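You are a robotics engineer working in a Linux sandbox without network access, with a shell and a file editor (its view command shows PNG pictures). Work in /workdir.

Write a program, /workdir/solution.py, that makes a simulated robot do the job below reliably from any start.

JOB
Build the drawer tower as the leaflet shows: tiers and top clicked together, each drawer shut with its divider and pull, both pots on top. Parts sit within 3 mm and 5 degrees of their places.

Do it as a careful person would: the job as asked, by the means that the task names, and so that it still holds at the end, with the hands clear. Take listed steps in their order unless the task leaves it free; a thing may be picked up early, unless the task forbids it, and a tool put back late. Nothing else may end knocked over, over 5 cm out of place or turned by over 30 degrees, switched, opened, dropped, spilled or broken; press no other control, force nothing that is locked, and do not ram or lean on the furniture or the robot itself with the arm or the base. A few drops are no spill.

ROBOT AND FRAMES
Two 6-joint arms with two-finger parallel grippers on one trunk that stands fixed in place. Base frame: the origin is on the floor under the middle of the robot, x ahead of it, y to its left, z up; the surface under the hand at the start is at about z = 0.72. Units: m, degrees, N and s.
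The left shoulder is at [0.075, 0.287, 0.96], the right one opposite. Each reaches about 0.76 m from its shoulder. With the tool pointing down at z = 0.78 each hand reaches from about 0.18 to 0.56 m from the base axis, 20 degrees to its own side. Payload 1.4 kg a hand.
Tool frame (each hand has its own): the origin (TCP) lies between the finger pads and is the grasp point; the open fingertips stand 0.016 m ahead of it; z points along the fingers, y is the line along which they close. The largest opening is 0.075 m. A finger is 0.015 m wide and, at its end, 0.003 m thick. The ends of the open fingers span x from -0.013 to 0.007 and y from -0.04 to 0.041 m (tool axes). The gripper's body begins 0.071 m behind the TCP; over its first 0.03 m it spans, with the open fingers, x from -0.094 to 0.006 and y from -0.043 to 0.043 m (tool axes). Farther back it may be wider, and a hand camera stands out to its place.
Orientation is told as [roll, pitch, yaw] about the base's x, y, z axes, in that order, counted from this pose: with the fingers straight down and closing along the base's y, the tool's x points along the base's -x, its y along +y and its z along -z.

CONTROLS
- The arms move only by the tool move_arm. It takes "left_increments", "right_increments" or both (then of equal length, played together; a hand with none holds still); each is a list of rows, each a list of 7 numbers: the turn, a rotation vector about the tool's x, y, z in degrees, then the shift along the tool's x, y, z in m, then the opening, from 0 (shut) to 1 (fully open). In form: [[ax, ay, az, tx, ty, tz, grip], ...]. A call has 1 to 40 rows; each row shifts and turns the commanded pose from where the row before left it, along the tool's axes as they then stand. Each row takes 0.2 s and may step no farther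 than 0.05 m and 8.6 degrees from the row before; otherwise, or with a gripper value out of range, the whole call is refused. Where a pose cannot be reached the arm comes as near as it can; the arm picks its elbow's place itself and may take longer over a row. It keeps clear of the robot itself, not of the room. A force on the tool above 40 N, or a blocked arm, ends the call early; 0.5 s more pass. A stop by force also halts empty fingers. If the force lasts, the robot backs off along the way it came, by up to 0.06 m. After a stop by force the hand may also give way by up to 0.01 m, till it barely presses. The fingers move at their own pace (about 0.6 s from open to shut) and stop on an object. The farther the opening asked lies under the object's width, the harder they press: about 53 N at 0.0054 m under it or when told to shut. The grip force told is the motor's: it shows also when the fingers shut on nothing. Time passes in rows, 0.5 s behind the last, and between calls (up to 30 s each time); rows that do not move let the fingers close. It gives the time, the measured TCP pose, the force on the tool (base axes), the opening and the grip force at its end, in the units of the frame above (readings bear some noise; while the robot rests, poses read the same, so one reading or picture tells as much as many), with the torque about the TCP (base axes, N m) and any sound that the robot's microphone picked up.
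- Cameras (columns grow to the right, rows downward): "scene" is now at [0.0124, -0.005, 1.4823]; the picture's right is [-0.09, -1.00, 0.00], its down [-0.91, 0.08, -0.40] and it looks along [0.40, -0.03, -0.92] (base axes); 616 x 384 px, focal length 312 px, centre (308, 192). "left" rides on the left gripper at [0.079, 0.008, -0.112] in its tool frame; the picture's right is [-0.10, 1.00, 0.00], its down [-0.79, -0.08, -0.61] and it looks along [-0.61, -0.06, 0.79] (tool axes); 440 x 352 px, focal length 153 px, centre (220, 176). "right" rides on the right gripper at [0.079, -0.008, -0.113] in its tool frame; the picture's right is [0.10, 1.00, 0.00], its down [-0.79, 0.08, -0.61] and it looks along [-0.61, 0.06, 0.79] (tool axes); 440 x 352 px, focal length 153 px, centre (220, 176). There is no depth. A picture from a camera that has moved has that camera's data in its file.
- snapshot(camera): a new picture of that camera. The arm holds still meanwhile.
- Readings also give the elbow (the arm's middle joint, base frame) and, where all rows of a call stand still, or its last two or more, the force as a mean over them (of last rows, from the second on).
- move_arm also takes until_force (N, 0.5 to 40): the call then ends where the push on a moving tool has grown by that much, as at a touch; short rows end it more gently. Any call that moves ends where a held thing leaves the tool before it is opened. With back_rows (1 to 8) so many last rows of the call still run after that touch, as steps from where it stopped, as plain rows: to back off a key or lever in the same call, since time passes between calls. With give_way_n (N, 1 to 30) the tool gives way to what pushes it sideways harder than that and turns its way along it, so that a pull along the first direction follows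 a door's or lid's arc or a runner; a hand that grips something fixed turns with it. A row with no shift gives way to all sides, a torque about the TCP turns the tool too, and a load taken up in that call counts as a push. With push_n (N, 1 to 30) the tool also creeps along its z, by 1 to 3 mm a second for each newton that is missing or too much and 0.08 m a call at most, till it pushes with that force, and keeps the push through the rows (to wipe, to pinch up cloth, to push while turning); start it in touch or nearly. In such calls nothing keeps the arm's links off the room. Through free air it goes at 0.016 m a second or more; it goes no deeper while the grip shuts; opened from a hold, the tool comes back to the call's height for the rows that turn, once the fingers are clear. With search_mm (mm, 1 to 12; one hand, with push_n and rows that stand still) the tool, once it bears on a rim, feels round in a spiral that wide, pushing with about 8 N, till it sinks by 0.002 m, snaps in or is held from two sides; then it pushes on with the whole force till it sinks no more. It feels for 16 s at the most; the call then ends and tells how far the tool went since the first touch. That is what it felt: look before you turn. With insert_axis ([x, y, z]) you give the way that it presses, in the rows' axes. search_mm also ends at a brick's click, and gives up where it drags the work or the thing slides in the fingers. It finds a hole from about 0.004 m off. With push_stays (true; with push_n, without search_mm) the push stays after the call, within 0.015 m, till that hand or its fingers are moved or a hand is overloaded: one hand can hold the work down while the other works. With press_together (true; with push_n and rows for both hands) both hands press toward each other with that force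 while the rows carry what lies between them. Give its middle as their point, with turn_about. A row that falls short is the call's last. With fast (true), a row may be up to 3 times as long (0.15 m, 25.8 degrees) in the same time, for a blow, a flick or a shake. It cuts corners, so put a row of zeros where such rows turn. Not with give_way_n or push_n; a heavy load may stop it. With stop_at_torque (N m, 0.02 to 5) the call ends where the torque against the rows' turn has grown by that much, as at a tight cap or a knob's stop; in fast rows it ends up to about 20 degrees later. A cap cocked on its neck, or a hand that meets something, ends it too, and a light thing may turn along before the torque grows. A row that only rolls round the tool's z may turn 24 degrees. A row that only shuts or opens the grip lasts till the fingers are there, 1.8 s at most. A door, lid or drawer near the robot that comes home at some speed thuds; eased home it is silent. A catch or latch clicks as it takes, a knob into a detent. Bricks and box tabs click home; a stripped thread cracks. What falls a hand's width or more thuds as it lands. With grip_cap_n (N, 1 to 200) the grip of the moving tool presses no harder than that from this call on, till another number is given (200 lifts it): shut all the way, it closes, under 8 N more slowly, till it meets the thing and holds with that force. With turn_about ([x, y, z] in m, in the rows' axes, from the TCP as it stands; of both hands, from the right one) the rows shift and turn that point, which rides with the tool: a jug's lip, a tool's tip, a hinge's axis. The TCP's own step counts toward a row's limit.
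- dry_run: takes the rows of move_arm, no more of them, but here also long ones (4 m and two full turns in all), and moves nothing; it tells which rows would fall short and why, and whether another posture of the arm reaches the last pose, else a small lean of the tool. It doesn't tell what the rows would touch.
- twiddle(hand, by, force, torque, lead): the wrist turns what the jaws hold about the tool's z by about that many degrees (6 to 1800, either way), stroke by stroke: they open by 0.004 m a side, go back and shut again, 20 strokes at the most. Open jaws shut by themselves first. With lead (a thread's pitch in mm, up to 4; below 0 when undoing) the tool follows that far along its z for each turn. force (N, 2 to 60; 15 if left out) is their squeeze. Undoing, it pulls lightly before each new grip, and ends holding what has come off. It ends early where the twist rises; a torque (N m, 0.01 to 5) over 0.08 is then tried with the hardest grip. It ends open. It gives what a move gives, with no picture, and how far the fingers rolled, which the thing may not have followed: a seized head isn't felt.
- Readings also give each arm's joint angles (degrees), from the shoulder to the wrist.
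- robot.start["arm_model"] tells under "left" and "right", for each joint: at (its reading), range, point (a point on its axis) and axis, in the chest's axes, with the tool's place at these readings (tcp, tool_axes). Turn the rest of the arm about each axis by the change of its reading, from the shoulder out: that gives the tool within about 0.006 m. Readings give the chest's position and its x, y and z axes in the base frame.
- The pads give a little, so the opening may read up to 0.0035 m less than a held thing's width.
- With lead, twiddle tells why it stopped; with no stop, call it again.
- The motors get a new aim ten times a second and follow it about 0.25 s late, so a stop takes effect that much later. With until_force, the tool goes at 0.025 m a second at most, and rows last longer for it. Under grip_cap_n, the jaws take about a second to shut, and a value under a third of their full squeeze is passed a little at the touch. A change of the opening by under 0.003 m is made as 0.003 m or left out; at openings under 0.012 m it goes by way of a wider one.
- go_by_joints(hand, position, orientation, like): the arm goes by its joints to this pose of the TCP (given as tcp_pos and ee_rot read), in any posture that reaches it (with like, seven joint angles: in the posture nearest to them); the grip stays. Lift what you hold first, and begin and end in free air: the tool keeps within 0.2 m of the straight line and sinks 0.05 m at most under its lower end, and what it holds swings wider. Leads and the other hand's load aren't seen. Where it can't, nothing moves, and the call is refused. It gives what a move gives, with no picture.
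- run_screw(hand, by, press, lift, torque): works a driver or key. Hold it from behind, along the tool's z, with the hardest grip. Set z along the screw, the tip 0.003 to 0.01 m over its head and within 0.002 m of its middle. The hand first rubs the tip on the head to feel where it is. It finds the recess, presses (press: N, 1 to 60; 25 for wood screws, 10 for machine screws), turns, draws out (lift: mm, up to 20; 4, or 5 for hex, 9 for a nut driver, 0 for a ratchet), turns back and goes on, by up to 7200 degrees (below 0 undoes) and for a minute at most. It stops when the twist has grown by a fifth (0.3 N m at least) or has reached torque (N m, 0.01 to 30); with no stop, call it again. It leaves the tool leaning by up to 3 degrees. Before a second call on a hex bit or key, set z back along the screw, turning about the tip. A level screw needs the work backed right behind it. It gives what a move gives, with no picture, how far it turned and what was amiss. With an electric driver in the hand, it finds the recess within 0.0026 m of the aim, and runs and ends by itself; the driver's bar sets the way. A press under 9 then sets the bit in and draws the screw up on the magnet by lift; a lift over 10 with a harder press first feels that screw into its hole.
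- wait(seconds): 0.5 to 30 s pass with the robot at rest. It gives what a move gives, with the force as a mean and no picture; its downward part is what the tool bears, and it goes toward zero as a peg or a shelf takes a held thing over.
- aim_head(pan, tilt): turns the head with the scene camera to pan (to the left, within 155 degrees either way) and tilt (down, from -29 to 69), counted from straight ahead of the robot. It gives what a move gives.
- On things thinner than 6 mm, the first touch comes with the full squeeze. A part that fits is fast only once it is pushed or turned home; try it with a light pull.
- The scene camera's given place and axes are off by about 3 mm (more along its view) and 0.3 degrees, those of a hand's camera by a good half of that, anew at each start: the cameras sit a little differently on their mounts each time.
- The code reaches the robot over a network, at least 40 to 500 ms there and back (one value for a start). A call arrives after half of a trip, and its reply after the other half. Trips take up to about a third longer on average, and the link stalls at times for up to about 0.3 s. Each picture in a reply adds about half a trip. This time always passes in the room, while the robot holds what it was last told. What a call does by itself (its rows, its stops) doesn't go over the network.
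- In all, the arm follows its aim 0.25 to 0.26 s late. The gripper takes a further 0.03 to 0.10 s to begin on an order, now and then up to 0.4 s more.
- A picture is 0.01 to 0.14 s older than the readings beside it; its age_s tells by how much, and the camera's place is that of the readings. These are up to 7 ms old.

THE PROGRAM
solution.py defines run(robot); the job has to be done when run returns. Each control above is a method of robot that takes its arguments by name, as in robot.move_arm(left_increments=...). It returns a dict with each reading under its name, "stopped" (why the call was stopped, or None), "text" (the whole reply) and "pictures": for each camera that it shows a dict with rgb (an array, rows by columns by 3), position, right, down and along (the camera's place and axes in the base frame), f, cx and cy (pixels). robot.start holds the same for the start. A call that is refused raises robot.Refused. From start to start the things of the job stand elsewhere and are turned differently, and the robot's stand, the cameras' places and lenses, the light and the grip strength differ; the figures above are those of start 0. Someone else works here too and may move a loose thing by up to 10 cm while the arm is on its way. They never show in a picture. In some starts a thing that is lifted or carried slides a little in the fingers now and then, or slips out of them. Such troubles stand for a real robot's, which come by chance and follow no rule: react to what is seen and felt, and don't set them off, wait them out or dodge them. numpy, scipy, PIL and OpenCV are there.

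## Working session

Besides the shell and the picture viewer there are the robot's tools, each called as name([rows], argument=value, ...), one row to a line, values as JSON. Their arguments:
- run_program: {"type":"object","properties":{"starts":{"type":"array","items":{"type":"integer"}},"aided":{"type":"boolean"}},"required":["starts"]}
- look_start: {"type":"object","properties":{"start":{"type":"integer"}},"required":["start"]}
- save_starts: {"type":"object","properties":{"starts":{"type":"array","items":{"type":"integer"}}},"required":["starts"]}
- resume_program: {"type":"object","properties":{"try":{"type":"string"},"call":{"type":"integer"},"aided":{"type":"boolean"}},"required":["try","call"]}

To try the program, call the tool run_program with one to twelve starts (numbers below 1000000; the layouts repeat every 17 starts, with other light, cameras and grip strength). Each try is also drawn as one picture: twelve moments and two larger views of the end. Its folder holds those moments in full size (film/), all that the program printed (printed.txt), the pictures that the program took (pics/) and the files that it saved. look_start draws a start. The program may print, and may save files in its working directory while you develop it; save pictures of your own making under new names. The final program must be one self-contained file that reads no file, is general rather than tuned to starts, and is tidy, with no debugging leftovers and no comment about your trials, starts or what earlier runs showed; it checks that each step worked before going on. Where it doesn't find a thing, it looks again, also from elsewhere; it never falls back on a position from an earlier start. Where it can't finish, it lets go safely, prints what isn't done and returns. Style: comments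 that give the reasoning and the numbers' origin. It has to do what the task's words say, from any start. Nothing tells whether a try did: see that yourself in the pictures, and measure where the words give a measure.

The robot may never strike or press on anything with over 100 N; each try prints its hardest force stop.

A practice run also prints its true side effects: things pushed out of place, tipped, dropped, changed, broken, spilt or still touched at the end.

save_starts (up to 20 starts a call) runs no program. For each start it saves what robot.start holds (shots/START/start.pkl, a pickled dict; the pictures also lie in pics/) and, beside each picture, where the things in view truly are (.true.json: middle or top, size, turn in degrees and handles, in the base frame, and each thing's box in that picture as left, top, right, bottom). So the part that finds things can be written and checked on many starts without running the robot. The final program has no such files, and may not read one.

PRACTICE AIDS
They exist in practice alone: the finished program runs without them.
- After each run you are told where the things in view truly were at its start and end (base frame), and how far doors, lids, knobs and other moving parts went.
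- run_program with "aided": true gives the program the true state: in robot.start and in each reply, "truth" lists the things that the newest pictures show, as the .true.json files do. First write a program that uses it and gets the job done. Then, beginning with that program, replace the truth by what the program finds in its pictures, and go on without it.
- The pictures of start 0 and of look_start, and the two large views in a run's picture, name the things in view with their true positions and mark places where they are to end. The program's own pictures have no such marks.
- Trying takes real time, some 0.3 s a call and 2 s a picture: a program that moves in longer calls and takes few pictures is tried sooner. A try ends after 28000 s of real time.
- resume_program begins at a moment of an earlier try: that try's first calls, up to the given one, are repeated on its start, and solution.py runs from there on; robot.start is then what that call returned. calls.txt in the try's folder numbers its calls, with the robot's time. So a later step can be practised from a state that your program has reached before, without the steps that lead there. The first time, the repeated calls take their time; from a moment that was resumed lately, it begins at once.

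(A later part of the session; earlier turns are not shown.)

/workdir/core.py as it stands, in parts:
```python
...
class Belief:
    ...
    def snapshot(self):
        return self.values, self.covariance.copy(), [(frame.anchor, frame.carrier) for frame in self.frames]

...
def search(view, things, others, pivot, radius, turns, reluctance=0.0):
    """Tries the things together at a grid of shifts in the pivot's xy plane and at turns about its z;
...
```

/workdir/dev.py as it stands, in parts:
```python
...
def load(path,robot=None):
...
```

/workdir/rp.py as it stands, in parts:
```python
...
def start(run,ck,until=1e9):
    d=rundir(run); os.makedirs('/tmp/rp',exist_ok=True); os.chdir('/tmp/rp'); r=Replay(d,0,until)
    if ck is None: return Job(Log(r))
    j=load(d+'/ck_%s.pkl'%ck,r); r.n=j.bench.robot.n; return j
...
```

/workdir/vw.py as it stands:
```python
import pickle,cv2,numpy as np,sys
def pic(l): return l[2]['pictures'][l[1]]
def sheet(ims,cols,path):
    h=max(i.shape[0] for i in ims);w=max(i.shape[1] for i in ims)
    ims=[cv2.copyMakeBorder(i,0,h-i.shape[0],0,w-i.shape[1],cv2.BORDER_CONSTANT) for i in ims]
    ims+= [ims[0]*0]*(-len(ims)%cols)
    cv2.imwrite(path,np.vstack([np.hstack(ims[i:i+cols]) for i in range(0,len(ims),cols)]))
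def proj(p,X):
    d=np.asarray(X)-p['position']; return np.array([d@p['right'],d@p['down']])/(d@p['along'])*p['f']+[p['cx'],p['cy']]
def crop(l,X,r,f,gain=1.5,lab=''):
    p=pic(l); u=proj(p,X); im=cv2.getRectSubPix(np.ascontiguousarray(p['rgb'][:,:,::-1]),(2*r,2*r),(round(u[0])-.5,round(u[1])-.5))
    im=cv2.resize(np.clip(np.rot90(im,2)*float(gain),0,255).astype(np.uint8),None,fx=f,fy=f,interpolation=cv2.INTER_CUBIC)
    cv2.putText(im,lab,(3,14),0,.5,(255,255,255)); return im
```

run_program(starts=[600,601,602,603,604,605,606,607,608,609,610,611])

```text
start 600: the program ran to its end; ended at 740 s after 405 calls; force stops 0; side effects: none; picture: runs/073_start600/film.png
truly, at the start (base frame, m): drawer tier middle [0.431, 0.018, 0.751], turned 14.0 degrees; drawer pull middle [0.313, -0.175, 0.736], turned 175.0 degrees; small drawer middle [0.254, 0.242, 0.743], turned -9.0 degrees; drawer divider middle [0.484, -0.274, 0.741], turned -92.0 degrees; drawer pull middle [0.306, -0.29, 0.736], turned -107.0 degrees; small drawer middle [0.263, -0.021, 0.743], turned -88.0 degrees; drawer divider middle [0.432, -0.272, 0.741], turned -92.0 degrees; drawer divider middle [0.38, -0.27, 0.741], turned -92.0 degrees; drawer pull middle [0.264, -0.266, 0.736], turned -2.0 degrees; small drawer middle [0.287, 0.398, 0.743], turned 63.0 degrees; pen cup middle [0.218, -0.164, 0.756], turned -148.0 degrees; clip pot middle [0.291, 0.125, 0.743], turned 93.0 degrees; drawer tier middle [0.463, 0.406, 0.751], turned 16.0 degrees; drawer tier middle [0.46, 0.182, 0.751], turned -88.0 degrees; top tray middle [0.449, -0.132, 0.736], turned -96.0 degrees; work board middle [0.37, 0.031, 0.727], turned -92.0 degrees
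truly, at the end (base frame, m): drawer tier middle [0.346, -0.019, 0.751], turned -47.0 degrees; drawer pull middle [0.298, -0.065, 0.757], turned -47.0 degrees; small drawer middle [0.345, -0.02, 0.75], turned -47.0 degrees; drawer pull middle [0.298, -0.065, 0.846], turned -46.0 degrees; small drawer middle [0.345, -0.02, 0.795], turned -47.0 degrees; drawer pull middle [0.298, -0.065, 0.802], turned -47.0 degrees; small drawer middle [0.345, -0.021, 0.839], turned -46.0 degrees; pen cup middle [0.352, 0.015, 0.898], turned 31.0 degrees; clip pot middle [0.34, -0.052, 0.885], turned 133.0 degrees; drawer tier middle [0.346, -0.019, 0.795], turned -46.0 degrees; drawer tier middle [0.346, -0.019, 0.839], turned -46.0 degrees; top tray middle [0.346, -0.019, 0.869], turned -46.0 degrees
The drawer tower is built.

start 601: the program ran to its end; ended at 811 s after 400 calls; force stops 0; side effects: none; picture: runs/073_start601/film.png
truly, at the start (base frame, m): drawer tier middle [0.483, -0.01, 0.751], turned -90.0 degrees; drawer pull middle [0.275, -0.36, 0.736], turned 34.0 degrees; small drawer middle [0.327, 0.169, 0.743], turned -94.0 degrees; drawer divider middle [0.541, -0.31, 0.741], turned -90.0 degrees; drawer pull middle [0.348, -0.187, 0.736], turned -57.0 degrees; small drawer middle [0.309, -0.067, 0.743], turned -86.0 degrees; drawer divider middle [0.489, -0.31, 0.741], turned -90.0 degrees; drawer divider middle [0.437, -0.31, 0.741], turned -90.0 degrees; drawer pull middle [0.354, -0.318, 0.736], turned -67.0 degrees; small drawer middle [0.314, 0.366, 0.743], turned -71.0 degrees; pen cup middle [0.364, -0.249, 0.756], turned 17.0 degrees; clip pot middle [0.301, 0.055, 0.743], turned 100.0 degrees; drawer tier middle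 [0.502, 0.317, 0.751], turned 28.0 degrees; drawer tier middle [0.494, 0.111, 0.751], turned -94.0 degrees; top tray middle [0.53, -0.147, 0.736], turned -173.0 degrees; work board middle [0.413, -0.011, 0.727], turned -90.0 degrees
truly, at the end (base frame, m): drawer tier middle [0.357, -0.029, 0.751], turned -44.0 degrees; drawer pull middle [0.31, -0.077, 0.846], turned -44.0 degrees; small drawer middle [0.356, -0.03, 0.75], turned -44.0 degrees; drawer pull middle [0.31, -0.077, 0.757], turned -44.0 degrees; small drawer middle [0.356, -0.03, 0.795], turned -44.0 degrees; drawer pull middle [0.31, -0.077, 0.802], turned -44.0 degrees; small drawer middle [0.356, -0.031, 0.839], turned -44.0 degrees; pen cup middle [0.363, 0.005, 0.898], turned 18.0 degrees; clip pot middle [0.351, -0.063, 0.885], turned -44.0 degrees; drawer tier middle [0.357, -0.029, 0.795], turned -44.0 degrees; drawer tier middle [0.357, -0.029, 0.839], turned -44.0 degrees; top tray middle [0.357, -0.029, 0.869], turned -44.0 degrees
The drawer tower is built.

start 602: the program ran to its end; ended at 949 s after 516 calls; force stops 0; side effects: none; picture: runs/073_start602/film.png
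truly, at the start (base frame, m): drawer tier middle [0.43, 0.02, 0.751], turned -90.0 degrees; drawer pull middle [0.322, -0.204, 0.736], turned 60.0 degrees; small drawer middle [0.275, 0.2, 0.743], turned -94.0 degrees; drawer divider middle [0.485, -0.28, 0.741], turned -90.0 degrees; drawer pull middle [0.292, -0.256, 0.736], turned -81.0 degrees; small drawer middle [0.271, -0.016, 0.743], turned 34.0 degrees; drawer divider middle [0.433, -0.28, 0.741], turned -90.0 degrees; drawer divider middle [0.381, -0.28, 0.741], turned -90.0 degrees; drawer pull middle [0.186, -0.317, 0.736], turned -33.0 degrees; small drawer middle [0.222, 0.399, 0.743], turned -4.0 degrees; pen cup middle [0.215, -0.197, 0.756], turned 2.0 degrees; clip pot middle [0.257, 0.106, 0.743], turned -82.0 degrees; drawer tier middle [0.453, 0.426, 0.751], turned 103.0 degrees; drawer tier middle [0.468, 0.179, 0.751], turned -109.0 degrees; top tray middle [0.463, -0.112, 0.736], turned 98.0 degrees; work board middle [0.36, 0.02, 0.727], turned -90.0 degrees
truly, at the end (base frame, m): drawer tier middle [0.345, -0.02, 0.751], turned -46.0 degrees; drawer pull middle [0.296, -0.066, 0.757], turned -46.0 degrees; small drawer middle [0.343, -0.021, 0.75], turned -46.0 degrees; drawer pull middle [0.298, -0.067, 0.802], turned -46.0 degrees; small drawer middle [0.344, -0.022, 0.795], turned -46.0 degrees; drawer pull middle [0.297, -0.067, 0.846], turned -46.0 degrees; small drawer middle [0.344, -0.021, 0.839], turned -46.0 degrees; pen cup middle [0.351, 0.014, 0.898], turned -89.0 degrees; clip pot middle [0.339, -0.054, 0.885], turned -45.0 degrees; drawer tier middle [0.345, -0.02, 0.795], turned -46.0 degrees; drawer tier middle [0.345, -0.02, 0.839], turned -46.0 degrees; top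 tray middle [0.345, -0.02, 0.869], turned -46.0 degrees
The drawer tower is built.

start 603: the program ran to its end; ended at 759 s after 413 calls; force stops 0; side effects: none; picture: runs/073_start603/film.png
truly, at the start (base frame, m): drawer tier middle [0.535, -0.092, 0.751], turned 95.0 degrees; drawer pull middle [0.298, -0.208, 0.736], turned 115.0 degrees; small drawer middle [0.325, 0.1, 0.743], turned -94.0 degrees; drawer divider middle [0.535, -0.38, 0.741], turned -90.0 degrees; drawer pull middle [0.3, -0.382, 0.736], turned 63.0 degrees; small drawer middle [0.296, -0.044, 0.743], turned -1.0 degrees; drawer divider middle [0.483, -0.38, 0.741], turned -90.0 degrees; drawer divider middle [0.431, -0.38, 0.741], turned -90.0 degrees; drawer pull middle [0.291, -0.284, 0.736], turned 38.0 degrees; small drawer middle [0.349, 0.287, 0.743], turned 56.0 degrees; pen cup middle [0.389, -0.244, 0.756], turned -2.0 degrees; clip pot middle [0.408, -0.025, 0.743], turned -64.0 degrees; drawer tier middle [0.519, 0.324, 0.751], turned 139.0 degrees; drawer tier middle [0.509, 0.129, 0.751], turned 161.0 degrees; top tray middle [0.54, -0.24, 0.736], turned -15.0 degrees; work board middle [0.41, -0.08, 0.727], turned -90.0 degrees
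truly, at the end (base frame, m): drawer tier middle [0.335, -0.037, 0.751], turned -45.0 degrees; drawer pull middle [0.288, -0.084, 0.757], turned -45.0 degrees; small drawer middle [0.334, -0.039, 0.75], turned -45.0 degrees; drawer divider middle [0.343, -0.03, 0.84], turned 135.0 degrees; drawer pull middle [0.288, -0.085, 0.846], turned -45.0 degrees; small drawer middle [0.334, -0.038, 0.839], turned -45.0 degrees; drawer pull middle [0.288, -0.085, 0.802], turned -45.0 degrees; small drawer middle [0.335, -0.039, 0.795], turned -45.0 degrees; pen cup middle [0.341, -0.004, 0.898], turned -1.0 degrees; clip pot middle [0.33, -0.071, 0.885], turned 45.0 degrees; drawer tier middle [0.335, -0.037, 0.795], turned -45.0 degrees; drawer tier middle [0.335, -0.037, 0.839], turned -45.0 degrees; top tray middle [0.335, -0.037, 0.869], turned -45.0 degrees
The drawer tower is built.

start 604: the program ran to its end; ended at 757 s after 457 calls; force stops 1, the hardest at 40 N; side effects: none; picture: runs/073_start604/film.png
truly, at the start (base frame, m): drawer tier middle [0.596, 0.001, 0.751], turned -107.0 degrees; drawer pull middle [0.32, -0.155, 0.736], turned -6.0 degrees; small drawer middle [0.375, 0.2, 0.743], turned -94.0 degrees; drawer divider middle [0.585, -0.28, 0.741], turned -90.0 degrees; drawer pull middle [0.298, -0.25, 0.736], turned 124.0 degrees; small drawer middle [0.403, -0.066, 0.743], turned -89.0 degrees; drawer divider middle [0.533, -0.28, 0.741], turned -90.0 degrees; drawer divider middle [0.481, -0.28, 0.741], turned -90.0 degrees; drawer pull middle [0.345, -0.283, 0.736], turned 105.0 degrees; small drawer middle [0.405, 0.395, 0.743], turned -138.0 degrees; pen cup middle [0.434, -0.178, 0.756], turned -3.0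 degrees; clip pot middle [0.456, 0.073, 0.743], turned -111.0 degrees; drawer tier middle [0.569, 0.362, 0.751], turned -88.0 degrees; drawer tier middle [0.52, 0.186, 0.751], turned 82.0 degrees; top tray middle [0.545, -0.14, 0.736], turned -94.0 degrees; work board middle [0.46, 0.02, 0.727], turned -90.0 degrees
truly, at the end (base frame, m): drawer tier middle [0.372, -0.025, 0.751], turned -45.0 degrees; drawer pull middle [0.323, -0.072, 0.757], turned -45.0 degrees; small drawer middle [0.37, -0.027, 0.75], turned -45.0 degrees; drawer pull middle [0.325, -0.073, 0.802], turned -45.0 degrees; small drawer middle [0.371, -0.026, 0.795], turned -45.0 degrees; drawer pull middle [0.325, -0.072, 0.846], turned -45.0 degrees; small drawer middle [0.371, -0.026, 0.839], turned -45.0 degrees; pen cup middle [0.378, 0.009, 0.898], turned -3.0 degrees; clip pot middle [0.367, -0.058, 0.885], turned -135.0 degrees; drawer tier middle [0.372, -0.025, 0.795], turned -45.0 degrees; drawer tier middle [0.372, -0.025, 0.839], turned -45.0 degrees; top tray middle [0.372, -0.025, 0.869], turned -45.0 degrees
Setback: the arm was stopped on its way
The drawer tower is built.

start 605: the program ran to its end; ended at 715 s after 416 calls; force stops 0; side effects: none; picture: runs/073_start605/film.png
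truly, at the start (base frame, m): drawer tier middle [0.482, 0.001, 0.751], turned -90.0 degrees; drawer pull middle [0.34, -0.219, 0.736], turned -117.0 degrees; small drawer middle [0.307, 0.148, 0.743], turned 4.0 degrees; drawer divider middle [0.537, -0.299, 0.741], turned -90.0 degrees; drawer pull middle [0.372, -0.168, 0.736], turned 23.0 degrees; small drawer middle [0.337, -0.056, 0.743], turned -89.0 degrees; drawer divider middle [0.485, -0.299, 0.741], turned -90.0 degrees; drawer divider middle [0.433, -0.299, 0.741], turned -90.0 degrees; drawer pull middle [0.274, -0.347, 0.736], turned -132.0 degrees; small drawer middle [0.318, 0.376, 0.743], turned 78.0 degrees; pen cup middle [0.276, -0.199, 0.756], turned -115.0 degrees; clip pot middle [0.322, 0.028, 0.743], turned -86.0 degrees; drawer tier middle [0.561, 0.362, 0.751], turned 161.0 degrees; drawer tier middle [0.498, 0.156, 0.751], turned -86.0 degrees; top tray middle [0.507, -0.18, 0.736], turned -94.0 degrees; work board middle [0.412, 0.001, 0.727], turned -90.0 degrees
truly, at the end (base frame, m): drawer tier middle [0.345, -0.022, 0.751], turned -44.0 degrees; drawer pull middle [0.299, -0.071, 0.802], turned -44.0 degrees; small drawer middle [0.343, -0.023, 0.75], turned -44.0 degrees; drawer pull middle [0.297, -0.07, 0.757], turned -44.0 degrees; small drawer middle [0.344, -0.024, 0.795], turned -44.0 degrees; drawer pull middle [0.298, -0.07, 0.846], turned -44.0 degrees; small drawer middle [0.344, -0.024, 0.839], turned -44.0 degrees; pen cup middle [0.35, 0.012, 0.898], turned -160.0 degrees; clip pot middle [0.34, -0.056, 0.885], turned -44.0 degrees; drawer tier middle [0.345, -0.022, 0.795], turned -44.0 degrees; drawer tier middle [0.345, -0.022, 0.839], turned -44.0 degrees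; top tray middle [0.345, -0.022, 0.869], turned -44.0 degrees
The drawer tower is built.

start 606: the program ran to its end; ended at 814 s after 440 calls; force stops 0; side effects: none; picture: runs/073_start606/film.png
truly, at the start (base frame, m): drawer tier middle [0.518, 0.03, 0.751], turned -91.0 degrees; drawer pull middle [0.329, -0.319, 0.736], turned -27.0 degrees; small drawer middle [0.367, 0.232, 0.743], turned -172.0 degrees; drawer divider middle [0.57, -0.27, 0.741], turned -91.0 degrees; drawer pull middle [0.424, -0.258, 0.736], turned -111.0 degrees; small drawer middle [0.343, -0.023, 0.743], turned -87.0 degrees; drawer divider middle [0.518, -0.27, 0.741], turned -91.0 degrees; drawer divider middle [0.466, -0.269, 0.741], turned -91.0 degrees; drawer pull middle [0.29, -0.206, 0.736], turned -8.0 degrees; small drawer middle [0.377, 0.382, 0.743], turned -24.0 degrees; pen cup middle [0.326, -0.15, 0.756], turned -145.0 degrees; clip pot middle [0.361, 0.13, 0.743], turned 80.0 degrees; drawer tier middle [0.632, 0.357, 0.751], turned -40.0 degrees; drawer tier middle [0.544, 0.176, 0.751], turned -37.0 degrees; top tray middle [0.515, -0.124, 0.736], turned 146.0 degrees; work board middle [0.448, 0.031, 0.727], turned -91.0 degrees
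truly, at the end (base frame, m): drawer tier middle [0.357, -0.009, 0.751], turned -44.0 degrees; drawer pull middle [0.31, -0.056, 0.846], turned -44.0 degrees; small drawer middle [0.356, -0.01, 0.75], turned -44.0 degrees; drawer pull middle [0.31, -0.057, 0.802], turned -44.0 degrees; small drawer middle [0.356, -0.011, 0.795], turned -44.0 degrees; drawer pull middle [0.31, -0.057, 0.757], turned -44.0 degrees; small drawer middle [0.356, -0.01, 0.839], turned -44.0 degrees; pen cup middle [0.362, 0.025, 0.898], turned -99.0 degrees; clip pot middle [0.351, -0.043, 0.885], turned 46.0 degrees; drawer tier middle [0.357, -0.009, 0.795], turned -44.0 degrees; drawer tier middle [0.357, -0.009, 0.839], turned -44.0 degrees; top tray middle [0.357, -0.009, 0.869], turned -44.0 degrees
The drawer tower is built.

start 607: the program ran to its end; ended at 818 s after 420 calls; force stops 0; side effects: none; picture: runs/073_start607/film.png
truly, at the start (base frame, m): drawer tier middle [0.455, 0.008, 0.751], turned 73.0 degrees; drawer pull middle [0.267, -0.221, 0.736], turned 92.0 degrees; small drawer middle [0.335, 0.225, 0.743], turned 40.0 degrees; drawer divider middle [0.54, -0.273, 0.741], turned -89.0 degrees; drawer pull middle [0.339, -0.327, 0.736], turned 151.0 degrees; small drawer middle [0.305, -0.033, 0.743], turned -85.0 degrees; drawer divider middle [0.488, -0.274, 0.741], turned -89.0 degrees; drawer divider middle [0.436, -0.275, 0.741], turned -89.0 degrees; drawer pull middle [0.305, -0.142, 0.736], turned 39.0 degrees; small drawer middle [0.307, 0.379, 0.743], turned 166.0 degrees; pen cup middle [0.38, -0.137, 0.756], turned -139.0 degrees; clip pot middle [0.316, 0.096, 0.743], turned -124.0 degrees; drawer tier middle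 [0.526, 0.328, 0.751], turned 163.0 degrees; drawer tier middle [0.491, 0.181, 0.751], turned -85.0 degrees; top tray middle [0.514, -0.16, 0.736], turned 94.0 degrees; work board middle [0.409, 0.024, 0.727], turned -89.0 degrees
truly, at the end (base frame, m): drawer tier middle [0.351, -0.018, 0.751], turned -44.0 degrees; drawer pull middle [0.304, -0.066, 0.802], turned -44.0 degrees; small drawer middle [0.35, -0.019, 0.795], turned -44.0 degrees; drawer pull middle [0.305, -0.066, 0.846], turned -44.0 degrees; small drawer middle [0.349, -0.02, 0.75], turned -44.0 degrees; drawer pull middle [0.304, -0.066, 0.757], turned -44.0 degrees; small drawer middle [0.35, -0.019, 0.839], turned -44.0 degrees; pen cup middle [0.356, 0.016, 0.898], turned 176.0 degrees; clip pot middle [0.346, -0.052, 0.885], turned -134.0 degrees; drawer tier middle [0.351, -0.018, 0.795], turned -44.0 degrees; drawer tier middle [0.351, -0.018, 0.839], turned -44.0 degrees; top tray middle [0.351, -0.018, 0.869], turned -44.0 degrees
The drawer tower is built.

start 608: the program ran to its end; ended at 888 s after 421 calls; force stops 0; side effects: none; picture: runs/073_start608/film.png
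truly, at the start (base frame, m): drawer tier middle [0.469, -0.072, 0.751], turned -90.0 degrees; drawer pull middle [0.274, -0.203, 0.736], turned 42.0 degrees; small drawer middle [0.305, 0.135, 0.743], turned 60.0 degrees; drawer divider middle [0.524, -0.372, 0.741], turned -90.0 degrees; drawer pull middle [0.253, -0.277, 0.736], turned -69.0 degrees; small drawer middle [0.313, -0.121, 0.743], turned 92.0 degrees; drawer divider middle [0.472, -0.372, 0.741], turned -90.0 degrees; drawer divider middle [0.42, -0.371, 0.741], turned -90.0 degrees; drawer pull middle [0.361, -0.332, 0.736], turned 134.0 degrees; small drawer middle [0.31, 0.288, 0.743], turned 125.0 degrees; pen cup middle [0.346, -0.22, 0.756], turned 127.0 degrees; clip pot middle [0.301, -0.033, 0.743], turned -98.0 degrees; drawer tier middle [0.463, 0.342, 0.751], turned 176.0 degrees; drawer tier middle [0.514, 0.076, 0.751], turned 48.0 degrees; top tray middle [0.54, -0.226, 0.736], turned -94.0 degrees; work board middle [0.399, -0.071, 0.727], turned -90.0 degrees
truly, at the end (base frame, m): drawer tier middle [0.344, -0.019, 0.751], turned -45.0 degrees; drawer pull middle [0.297, -0.066, 0.757], turned -45.0 degrees; small drawer middle [0.343, -0.02, 0.75], turned -45.0 degrees; drawer divider middle [0.351, -0.011, 0.84], turned -45.0 degrees; drawer pull middle [0.297, -0.067, 0.802], turned -45.0 degrees; small drawer middle [0.343, -0.02, 0.839], turned -45.0 degrees; drawer pull middle [0.297, -0.067, 0.846], turned -45.0 degrees; small drawer middle [0.343, -0.021, 0.795], turned -45.0 degrees; pen cup middle [0.35, 0.015, 0.898], turned -143.0 degrees; clip pot middle [0.339, -0.053, 0.885], turned 136.0 degrees; drawer tier middle [0.344, -0.019, 0.795], turned -45.0 degrees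; drawer tier middle [0.344, -0.019, 0.839], turned -45.0 degrees; top tray middle [0.344, -0.019, 0.869], turned -45.0 degrees
The drawer tower is built.

start 609: the program ran to its end; ended at 924 s after 435 calls; force stops 0; side effects: none; picture: runs/073_start609/film.png
truly, at the start (base frame, m): drawer tier middle [0.486, 0.076, 0.751], turned -91.0 degrees; drawer pull middle [0.299, -0.144, 0.736], turned 5.0 degrees; small drawer middle [0.335, 0.26, 0.743], turned -95.0 degrees; drawer divider middle [0.534, -0.225, 0.741], turned -91.0 degrees; drawer pull middle [0.358, -0.213, 0.736], turned -6.0 degrees; small drawer middle [0.338, -0.033, 0.743], turned 23.0 degrees; drawer divider middle [0.482, -0.224, 0.741], turned -91.0 degrees; drawer divider middle [0.43, -0.223, 0.741], turned -91.0 degrees; drawer pull middle [0.241, -0.025, 0.736], turned 124.0 degrees; small drawer middle [0.322, 0.468, 0.743], turned -38.0 degrees; pen cup middle [0.269, -0.257, 0.756], turned 100.0 degrees; clip pot middle [0.334, 0.16, 0.743], turned -37.0 degrees; drawer tier middle [0.529, 0.4, 0.751], turned -62.0 degrees; drawer tier middle [0.53, 0.218, 0.751], turned 96.0 degrees; top tray middle [0.505, -0.072, 0.736], turned 95.0 degrees; work board middle [0.416, 0.078, 0.727], turned -91.0 degrees
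truly, at the end (base frame, m): drawer tier middle [0.357, -0.017, 0.751], turned -45.0 degrees; drawer pull middle [0.31, -0.063, 0.802], turned -45.0 degrees; small drawer middle [0.356, -0.017, 0.75], turned -45.0 degrees; drawer pull middle [0.31, -0.064, 0.846], turned -45.0 degrees; small drawer middle [0.356, -0.018, 0.795], turned -45.0 degrees; drawer pull middle [0.309, -0.063, 0.757], turned -45.0 degrees; small drawer middle [0.357, -0.018, 0.839], turned -45.0 degrees; pen cup middle [0.363, 0.018, 0.898], turned 54.0 degrees; clip pot middle [0.352, -0.05, 0.885], turned -135.0 degrees; drawer tier middle [0.357, -0.017, 0.795], turned -45.0 degrees; drawer tier middle [0.357, -0.017, 0.839], turned -45.0 degrees; top tray middle [0.357, -0.017, 0.869], turned -45.0 degrees
The drawer tower is built.

start 610: the program ran to its end; ended at 788 s after 451 calls; force stops 0; side effects: none; picture: runs/073_start610/film.png
truly, at the start (base frame, m): drawer tier middle [0.582, -0.079, 0.751], turned -90.0 degrees; drawer pull middle [0.462, -0.305, 0.736], turned -103.0 degrees; small drawer middle [0.386, 0.065, 0.743], turned 98.0 degrees; drawer divider middle [0.637, -0.378, 0.741], turned -90.0 degrees; drawer pull middle [0.359, -0.337, 0.736], turned 10.0 degrees; small drawer middle [0.421, -0.133, 0.743], turned 83.0 degrees; drawer divider middle [0.585, -0.379, 0.741], turned -90.0 degrees; drawer divider middle [0.533, -0.379, 0.741], turned -90.0 degrees; drawer pull middle [0.355, -0.383, 0.736], turned -113.0 degrees; small drawer middle [0.395, 0.205, 0.743], turned 8.0 degrees; pen cup middle [0.449, -0.233, 0.756], turned -5.0 degrees; clip pot middle [0.417, -0.024, 0.743], turned -78.0 degrees; drawer tier middle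 [0.582, 0.297, 0.751], turned -66.0 degrees; drawer tier middle [0.573, 0.047, 0.751], turned -98.0 degrees; top tray middle [0.577, -0.254, 0.736], turned 173.0 degrees; work board middle [0.512, -0.079, 0.727], turned -90.0 degrees
truly, at the end (base frame, m): drawer tier middle [0.417, -0.071, 0.751], turned -45.0 degrees; drawer pull middle [0.37, -0.118, 0.757], turned -45.0 degrees; small drawer middle [0.416, -0.073, 0.75], turned -45.0 degrees; drawer pull middle [0.37, -0.118, 0.802], turned -46.0 degrees; small drawer middle [0.416, -0.073, 0.839], turned -45.0 degrees; drawer pull middle [0.369, -0.118, 0.846], turned -45.0 degrees; small drawer middle [0.416, -0.073, 0.795], turned -46.0 degrees; pen cup middle [0.423, -0.038, 0.898], turned -6.0 degrees; clip pot middle [0.412, -0.105, 0.885], turned -45.0 degrees; drawer tier middle [0.417, -0.071, 0.795], turned -46.0 degrees; drawer tier middle [0.417, -0.071, 0.839], turned -46.0 degrees; top tray middle [0.417, -0.071, 0.869], turned -46.0 degrees
The drawer tower is built.

start 611: the program ran to its end; ended at 892 s after 520 calls; force stops 0; side effects: none; picture: runs/073_start611/film.png
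truly, at the start (base frame, m): drawer tier middle [0.428, 0.101, 0.751], turned -89.0 degrees; drawer pull middle [0.189, -0.072, 0.736], turned 118.0 degrees; small drawer middle [0.271, 0.279, 0.743], turned -93.0 degrees; drawer divider middle [0.487, -0.199, 0.741], turned -89.0 degrees; drawer pull middle [0.295, -0.188, 0.736], turned 59.0 degrees; small drawer middle [0.293, 0.026, 0.743], turned -180.0 degrees; drawer divider middle [0.435, -0.199, 0.741], turned -89.0 degrees; drawer divider middle [0.383, -0.2, 0.741], turned -89.0 degrees; drawer pull middle [0.232, -0.193, 0.736], turned 163.0 degrees; small drawer middle [0.223, 0.395, 0.743], turned -97.0 degrees; pen cup middle [0.307, -0.112, 0.756], turned -103.0 degrees; clip pot middle [0.306, 0.141, 0.743], turned 140.0 degrees; drawer tier middle [0.465, 0.443, 0.751], turned -35.0 degrees; drawer tier middle [0.441, 0.256, 0.751], turned -85.0 degrees; top tray middle [0.493, -0.031, 0.736], turned -74.0 degrees; work board middle [0.358, 0.1, 0.727], turned -89.0 degrees
truly, at the end (base frame, m): drawer tier middle [0.327, -0.024, 0.751], turned -46.0 degrees; drawer pull middle [0.279, -0.07, 0.846], turned -46.0 degrees; small drawer middle [0.327, -0.026, 0.795], turned -46.0 degrees; drawer pull middle [0.279, -0.07, 0.757], turned -46.0 degrees; small drawer middle [0.327, -0.025, 0.75], turned -46.0 degrees; drawer pull middle [0.279, -0.071, 0.802], turned -46.0 degrees; small drawer middle [0.326, -0.025, 0.839], turned -46.0 degrees; pen cup middle [0.333, 0.01, 0.898], turned 118.0 degrees; clip pot middle [0.321, -0.058, 0.885], turned 44.0 degrees; drawer tier middle [0.327, -0.024, 0.795], turned -46.0 degrees; drawer tier middle [0.327, -0.024, 0.839], turned -46.0 degrees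; top tray middle [0.327, -0.024, 0.869], turned -46.0 degrees; work board middle [0.358, 0.1, 0.727], turned -89.0 degrees
Setback: the pen cup has been moved
The drawer tower is built.
```

```bash
cd /workdir && grep -n go_by runs/073_start604/calls.txt; ls runs/073_start604/film | head -20; python3 - <<E
import re,glob
L=[l.split() for l in open('runs/073_start604/calls.txt')]
pics=sorted((p for p in glob.glob('runs/073_start604/pics/*.png') if '/000_' not in p),key=lambda p:int(re.search(r'/(\d+)_[a-z]+.png',p)[1]))
it=iter(pics); s=''
for l in L:
    if l[-1]=='snapshot': s+=' %s%s'%(l[0],re.search(r'_([a-z])[a-z]+.png',next(it))[1])
    elif l[-1]!='move_arm': s+=' [%s %s]'%(l[0],l[-1])
print(s)
E
```

```text
373:373 609.2 s go_by_joints
409:409 662.5 s go_by_joints
00_0s.png
01_63s.png
02_115s.png
03_151s.png
04_217s.png
05_260s.png
06_369s.png
07_459s.png
08_557s.png
09_602s.png
10_663s.png
11_757s.png
 3s 5l 7l 9l 12r 14r 16r 17s 19r 21r 23r 25r 27r 34r 36r 39r 42r 44r 46r 54r 56r 59r 62r 63s 66l 68l 73l 76l 79l 82l 83s 86r 88r 90r 92r 94r 100r 103r 106r 109r 110s 112r 114r 116r 122s 124r 127r 132r 134r 136s 138r 141r 144r 147r 148s 151l 153l 161l 164l 167l 170l 172l 178s 181r 183r 189r 192r 196r 199r 200s 202r 204r 210r 213r 216r 219r 220s 222r 224r 226r 232s 234r 237r 240r 243r 244s 247l 249l 257l 260l 265l 268l 270l 277s 279l 281l 283l 285l 291l 293l 296l 299l 301l 303l 310l 313l 318l 321l 322s 325r 327r 333r 336r 339r 342r 343s 345r 347r 349r 357s 359r 362r 366r 369r 370s [373 go_by_joints] 375s 376s 378r 380r 389r 392r 395r 398r 400r [409 go_by_joints] 410s 413l 415l 420l 423l 425l 428l 429s 432r 434r 440r 443r 446r 449r 451r 453r 455r
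```

View /workdir/runs/073_start604/film.png

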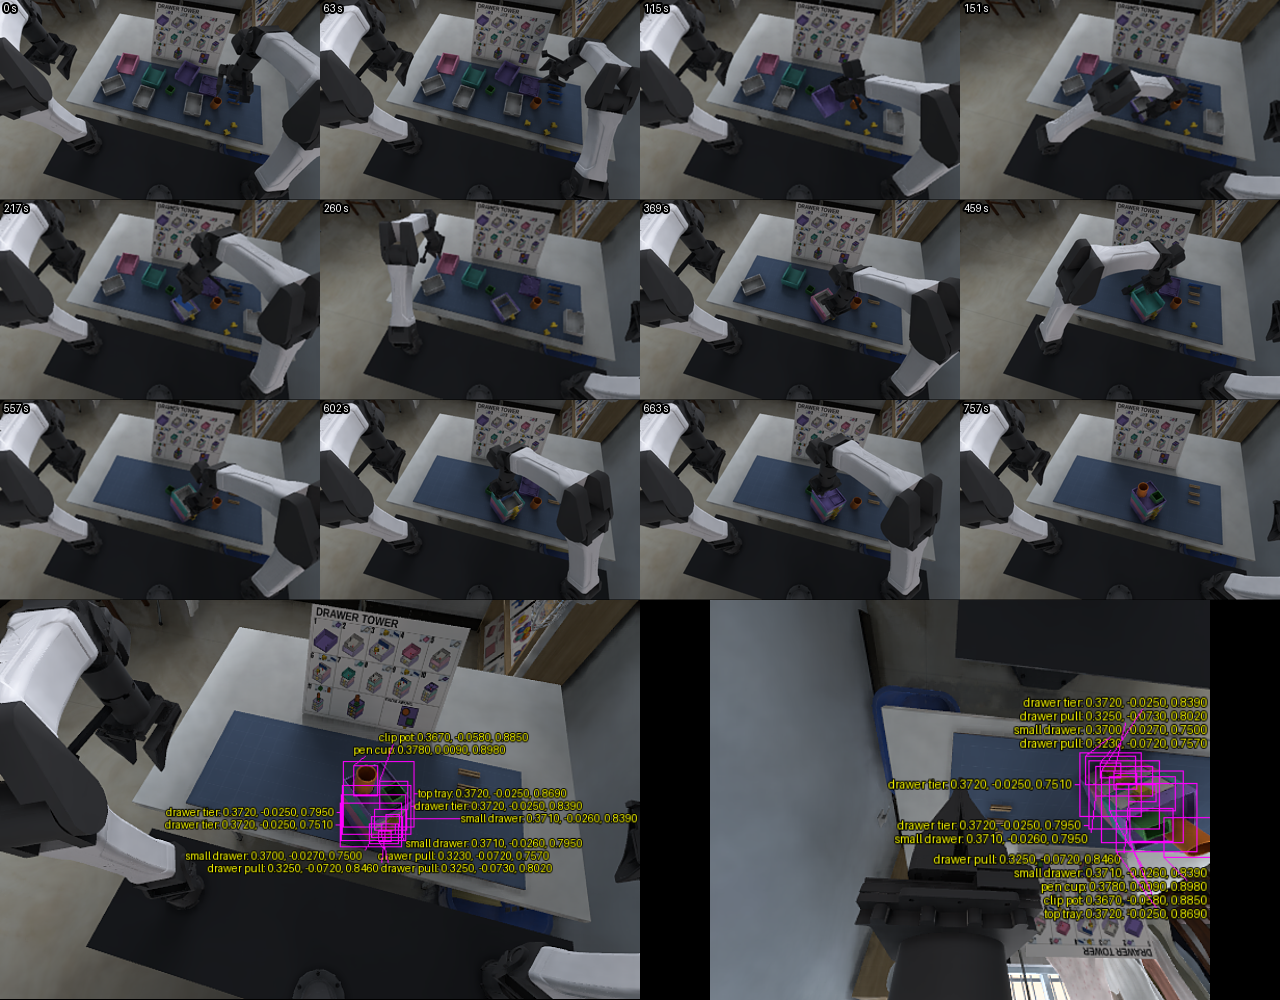

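```bash
cd /workdir && sed -n 366,376p runs/073_start604/calls.txt | tr '\n' ';'; cat > solution.py <<'E'
import pickle
def run(robot):
    print(robot.start['text'])
    robot.snapshot(camera='scene'); robot.snapshot(camera='right'); robot.snapshot(camera='left')
    pickle.dump(robot.start,open('out.pkl','wb'))
E
```

```text
366 598.8 s snapshot;367 600.0 s move_arm;368 601.4 s move_arm;369 601.5 s snapshot;370 601.8 s snapshot;371 607.1 s move_arm;372 608.1 s move_arm;373 609.2 s go_by_joints;374 612.7 s move_arm;375 612.8 s snapshot;376 613.1 s snapshot;
```

resume_program(try="073_start604", call=371, aided=true)

```text
start 604: the program ran to its end; ended at 607 s after 3 calls; force stops 0; side effects: none; picture: runs/074_start604/film.png
truly, at the start (base frame, m): drawer tier middle [0.596, 0.001, 0.751], turned -107.0 degrees; drawer pull middle [0.32, -0.155, 0.736], turned -6.0 degrees; small drawer middle [0.375, 0.2, 0.743], turned -94.0 degrees; drawer divider middle [0.585, -0.28, 0.741], turned -90.0 degrees; drawer pull middle [0.298, -0.25, 0.736], turned 124.0 degrees; small drawer middle [0.403, -0.066, 0.743], turned -89.0 degrees; drawer divider middle [0.533, -0.28, 0.741], turned -90.0 degrees; drawer divider middle [0.481, -0.28, 0.741], turned -90.0 degrees; drawer pull middle [0.345, -0.283, 0.736], turned 105.0 degrees; small drawer middle [0.405, 0.395, 0.743], turned -138.0 degrees; pen cup middle [0.434, -0.178, 0.756], turned -3.0 degrees; clip pot middle [0.456, 0.073, 0.743], turned -111.0 degrees; drawer tier middle [0.569, 0.362, 0.751], turned -88.0 degrees; drawer tier middle [0.52, 0.186, 0.751], turned 82.0 degrees; top tray middle [0.545, -0.14, 0.736], turned -94.0 degrees; work board middle [0.46,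 0.02, 0.727], turned -90.0 degrees
truly, at the end (base frame, m): drawer tier middle [0.372, -0.025, 0.751], turned -45.0 degrees; drawer pull middle [0.323, -0.072, 0.757], turned -45.0 degrees; small drawer middle [0.37, -0.027, 0.75], turned -45.0 degrees; drawer divider middle [0.379, -0.018, 0.84], turned 135.0 degrees; drawer pull middle [0.325, -0.073, 0.802], turned -45.0 degrees; small drawer middle [0.371, -0.026, 0.795], turned -45.0 degrees; drawer pull middle [0.325, -0.072, 0.846], turned -45.0 degrees; small drawer middle [0.371, -0.026, 0.839], turned -45.0 degrees; pen cup middle [0.434, -0.178, 0.756], turned -3.0 degrees; clip pot middle [0.456, 0.073, 0.743], turned -111.0 degrees; drawer tier middle [0.372, -0.025, 0.795], turned -45.0 degrees; drawer tier middle [0.372, -0.025, 0.839], turned -45.0 degrees; top tray middle [0.545, -0.14, 0.736], turned -94.0 degrees; work board middle [0.46, 0.02, 0.727], turned -90.0 degrees; drawer tower leaflet middle [0.785, 0.046, 0.853], turned -89.0 degrees
clock: 607.1
left_tcp_pos: [0.2474, 0.4146, 1.0053]
left_ee_rot: [-0.2, 1.7, 0.1]
left_wrist_force: [0.8, 0.5, 0.7]
left_wrist_torque: [0.03, -0.02, 0.02]
left_gripper_width: 0.017
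left_grasp_force: 0.2
left_joint angles: [-26.0, -1.4, 0.0, 100.5, 82.5, 90.5, -25.9]
left_elbow: [0.072, 0.306, 1.224]
right_tcp_pos: [0.5532, -0.1796, 0.8811]
right_ee_rot: [1.4, -11.1, -1.9]
right_wrist_force: [-3.5, -1.2, -4.0]
right_wrist_torque: [0.17, -0.76, 0.07]
right_gripper_width: 0.0168
right_grasp_force: 0.1
right_joint angles: [13.0, 63.0, 0.0, 30.4, 75.5, 91.5, 14.5]
right_elbow: [0.3091, -0.2429, 1.0801]
right joints allow a turn about the tool's z of: [100.0, -130.0]
chest position: [-0.0, -0.0, 0.96]
chest axes: [[1.0, 0.0, 0.0001], [0.0, 1.0, 0.0], [-0.0001, 0.0, 1.0]]
head pan, tilt: [15.0, 62.7]
```

```bash
cd /workdir && cp sol_073.py solution.py; python3 - <<'E'
import pickle,glob,cv2
s=pickle.load(open('runs/074_start604/out.pkl','rb')); print(list(s)); print(s.get('stopped'))
from vw import sheet
P=sorted(glob.glob('runs/074_start604/pics/*.png'))[-3:]; print(P)
sheet([cv2.convertScaleAbs(cv2.imread(p),alpha=1.8) for p in P],3,'v/a.png')
E
sed -n 399,410p runs/073_start604/calls.txt | tr '\n' ';'
```

```text
['stopped', 'text', 'clock', 'left_tcp_pos', 'left_ee_rot', 'left_wrist_force', 'left_wrist_torque', 'left_gripper_width', 'left_grasp_force', 'left_joint angles', 'left_elbow', 'right_tcp_pos', 'right_ee_rot', 'right_wrist_force', 'right_wrist_torque', 'right_gripper_width', 'right_grasp_force', 'right_joint angles', 'right_elbow', "right joints allow a turn about the tool's z of", 'chest position', 'chest axes', 'head pan, tilt', 'truth', 'pictures', 'arm_model']
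None
['runs/074_start604/pics/414_scene.png', 'runs/074_start604/pics/415_right.png', 'runs/074_start604/pics/416_left.png']
399 651.2 s move_arm;400 651.3 s snapshot;401 652.6 s move_arm;402 653.4 s move_arm;403 654.2 s move_arm;404 655.4 s move_arm;405 656.8 s move_arm;406 657.9 s move_arm;407 658.9 s move_arm;408 661.7 s move_arm;409 662.5 s go_by_joints;410 662.5 s snapshot;
```

View /workdir/v/a.png

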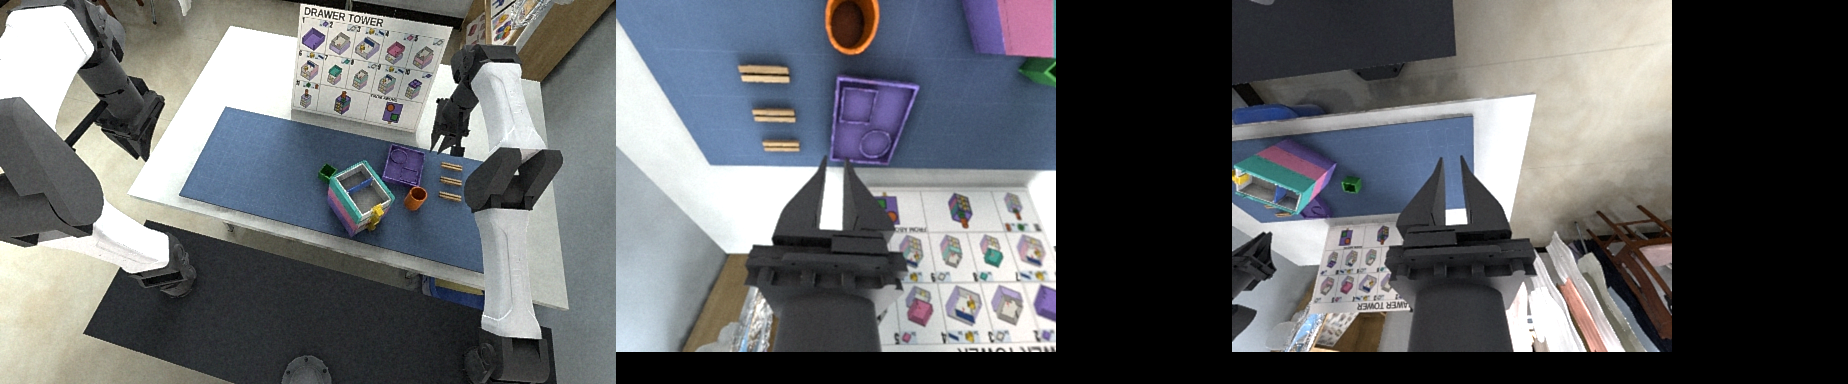

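```bash
cd /workdir && cat > solution.py <<'E'
def run(robot):
    print(robot.start['stopped'], [l for l in robot.start['text'].split('\n') if not l.startswith(('left','chest','head'))])
    r=robot.move_arm(right_increments=[[0,0,0,0,0,0,0]]*3); print(r['stopped'],r['right_wrist_force'])
    r=robot.move_arm(right_increments=[[0,0,0,0,0,-.02,0]]*3); print(r['stopped'],r['right_wrist_force'],r['text'][-200:])
E
```

```text
(no output)
```

resume_program(try="073_start604", call=407)

```text
start 604: the program ran to its end; ended at 661 s after 2 calls; force stops 1, the hardest at 40 N; side effects: tower top is still touched; picture: runs/075_start604/film.png
truly, at the start (base frame, m): drawer tier middle [0.596, 0.001, 0.751], turned -107.0 degrees; drawer pull middle [0.32, -0.155, 0.736], turned -6.0 degrees; small drawer middle [0.375, 0.2, 0.743], turned -94.0 degrees; drawer divider middle [0.585, -0.28, 0.741], turned -90.0 degrees; drawer pull middle [0.298, -0.25, 0.736], turned 124.0 degrees; small drawer middle [0.403, -0.066, 0.743], turned -89.0 degrees; drawer divider middle [0.533, -0.28, 0.741], turned -90.0 degrees; drawer divider middle [0.481, -0.28, 0.741], turned -90.0 degrees; drawer pull middle [0.345, -0.283, 0.736], turned 105.0 degrees; small drawer middle [0.405, 0.395, 0.743], turned -138.0 degrees; pen cup middle [0.434, -0.178, 0.756], turned -3.0 degrees; clip pot middle [0.456, 0.073, 0.743], turned -111.0 degrees; drawer tier middle [0.569, 0.362, 0.751], turned -88.0 degrees; drawer tier middle [0.52, 0.186, 0.751], turned 82.0 degrees; top tray middle [0.545, -0.14, 0.736], turned -94.0 degrees; work board middle [0.46, 0.02, 0.727], turned -90.0 degrees
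truly, at the end (base frame, m): drawer tier middle [0.371, -0.027, 0.753], turned -46.0 degrees; drawer pull middle [0.322, -0.073, 0.757], turned -46.0 degrees; drawer divider middle [0.376, -0.022, 0.843], turned 134.0 degrees; drawer pull middle [0.322, -0.075, 0.801], turned -46.0 degrees; small drawer middle [0.369, -0.03, 0.797], turned -46.0 degrees; drawer pull middle [0.321, -0.076, 0.845], turned -46.0 degrees; small drawer middle [0.368, -0.031, 0.841], turned -46.0 degrees; pen cup middle [0.434, -0.178, 0.756], turned -3.0 degrees; clip pot middle [0.456, 0.073, 0.743], turned -111.0 degrees; drawer tier middle [0.37, -0.028, 0.798], turned -46.0 degrees; drawer tier middle [0.369, -0.029, 0.842], turned -46.0 degrees; top tray middle [0.368, -0.03, 0.871], turned -46.0 degrees; work board middle [0.46, 0.02, 0.727], turned -90.0 degrees; drawer tower leaflet middle [0.785, 0.046, 0.853], turned -89.0 degrees
None ['clock: 658.8', 'right_tcp_pos: [0.368, -0.0051, 0.8855]', 'right_ee_rot: [-4.1, 0.9, 137.3]', 'right_wrist_force: [-0.8, -0.6, 22.1]', 'right_wrist_torque: [-0.12, 0.31, -0.05]', 'right_gripper_width: 0.0', 'right_grasp_force: 41.9', 'right_joint angles: [50.1, 32.9, 0.0, 84.0, 59.1, 91.1, -87.3]', 'right_elbow: [0.1651, -0.1749, 1.1821]', "right joints allow a turn about the tool's z of: [210.0, -30.0]", 'heard: snap', 'stops so far: 1, the hardest at 40 N']
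None [-0.1, 0.6, 22.5]
None [-3.3, -5.1, 0.8]  of: [210.0, -20.0]
chest position: [0.0001, -0.0, 0.96]
chest axes: [[1.0, 0.0, -0.0001], [0.0, 1.0, -0.0001], [0.0001, 0.0001, 1.0]]
head pan, tilt: [15.0, 62.7]
stops so far: 1, the hardest at 40 N
```

```bash
cd /workdir && sed -n 377,398p runs/073_start604/calls.txt | tr '\n' ';'; cat > solution.py <<'E'
def run(robot):
    print(robot.start['stopped'], [l for l in robot.start['text'].split('\n') if not l.startswith(('left','chest','head'))])
E
```

```text
377 618.6 s move_arm;378 618.6 s snapshot;379 619.5 s move_arm;380 619.5 s snapshot;381 621.4 s move_arm;382 622.2 s move_arm;383 623.0 s move_arm;384 623.8 s move_arm;385 625.2 s move_arm;386 626.2 s move_arm;387 627.5 s move_arm;388 630.7 s move_arm;389 630.8 s snapshot;390 633.9 s move_arm;391 634.9 s move_arm;392 635.0 s snapshot;393 635.9 s move_arm;394 641.7 s move_arm;395 641.8 s snapshot;396 643.2 s move_arm;397 644.6 s move_arm;398 644.8 s snapshot;
```

resume_program(try="073_start604", call=372)

```text
start 604: the program ran to its end; ended at 608 s after 0 calls; force stops 0; side effects: none; picture: runs/076_start604/film.png
truly, at the start (base frame, m): drawer tier middle [0.596, 0.001, 0.751], turned -107.0 degrees; drawer pull middle [0.32, -0.155, 0.736], turned -6.0 degrees; small drawer middle [0.375, 0.2, 0.743], turned -94.0 degrees; drawer divider middle [0.585, -0.28, 0.741], turned -90.0 degrees; drawer pull middle [0.298, -0.25, 0.736], turned 124.0 degrees; small drawer middle [0.403, -0.066, 0.743], turned -89.0 degrees; drawer divider middle [0.533, -0.28, 0.741], turned -90.0 degrees; drawer divider middle [0.481, -0.28, 0.741], turned -90.0 degrees; drawer pull middle [0.345, -0.283, 0.736], turned 105.0 degrees; small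 drawer middle [0.405, 0.395, 0.743], turned -138.0 degrees; pen cup middle [0.434, -0.178, 0.756], turned -3.0 degrees; clip pot middle [0.456, 0.073, 0.743], turned -111.0 degrees; drawer tier middle [0.569, 0.362, 0.751], turned -88.0 degrees; drawer tier middle [0.52, 0.186, 0.751], turned 82.0 degrees; top tray middle [0.545, -0.14, 0.736], turned -94.0 degrees; work board middle [0.46, 0.02, 0.727], turned -90.0 degrees
truly, at the end (base frame, m): drawer tier middle [0.372, -0.025, 0.751], turned -45.0 degrees; drawer pull middle [0.323, -0.072, 0.757], turned -45.0 degrees; small drawer middle [0.37, -0.027, 0.75], turned -45.0 degrees; drawer divider middle [0.379, -0.018, 0.84], turned 135.0 degrees; drawer pull middle [0.325, -0.073, 0.802], turned -45.0 degrees; small drawer middle [0.371, -0.026, 0.795], turned -45.0 degrees; drawer pull middle [0.325, -0.072, 0.846], turned -45.0 degrees; small drawer middle [0.371, -0.026, 0.839], turned -45.0 degrees; pen cup middle [0.434, -0.178, 0.756], turned -3.0 degrees; clip pot middle [0.456, 0.073, 0.743], turned -111.0 degrees; drawer tier middle [0.372, -0.025, 0.795], turned -45.0 degrees; drawer tier middle [0.372, -0.025, 0.839], turned -45.0 degrees; top tray middle [0.545, -0.14, 0.736], turned -94.0 degrees; work board middle [0.46, 0.02, 0.727], turned -90.0 degrees; drawer tower leaflet middle [0.785, 0.046, 0.853], turned -89.0 degrees
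None ['clock: 608.1', 'right_tcp_pos: [0.5827, -0.173, 0.8946]', 'right_ee_rot: [3.5, -18.0, -2.6]', 'right_wrist_force: [-16.8, -4.4, -7.0]', 'right_wrist_torque: [0.31, -1.68, 0.05]', 'right_gripper_width: 0.0168', 'right_grasp_force: 0.1', 'right_joint angles: [12.9, 64.6, 0.0, 24.6, 72.5, 91.4, 14.8]', 'right_elbow: [0.3121, -0.2419, 1.0731]', "right joints allow a turn about the tool's z of: [100.0, 0.0]"]
```

```bash
cd /workdir && cat > solution.py <<'E'
import numpy as np
def run(robot):
    print(robot.start['arm_model']['right']['range'])
    r=robot.snapshot(camera='scene'); print([t for t in r['truth'] if 'leaflet' in t['name']])
    robot.snapshot(camera='right')
    def tell(r): print(r['stopped'],r['right_tcp_pos'],r['right_ee_rot'],r['right_wrist_force'],r['right_wrist_torque'],r['right_joint angles'],[l for l in r['text'].split('\n') if not l.startswith(('left','right_','chest','head','clock'))])
    tell(robot.wait(seconds=1))
    tell(robot.go_by_joints(hand='left',position=[.42,.05,1.0],orientation=[-60,-10,0]))
    robot.snapshot(camera='left')
    for i in range(4): tell(robot.move_arm(right_increments=[[0,0,0,.01,0,0,.22]]))
E
```

```text
(no output)
```

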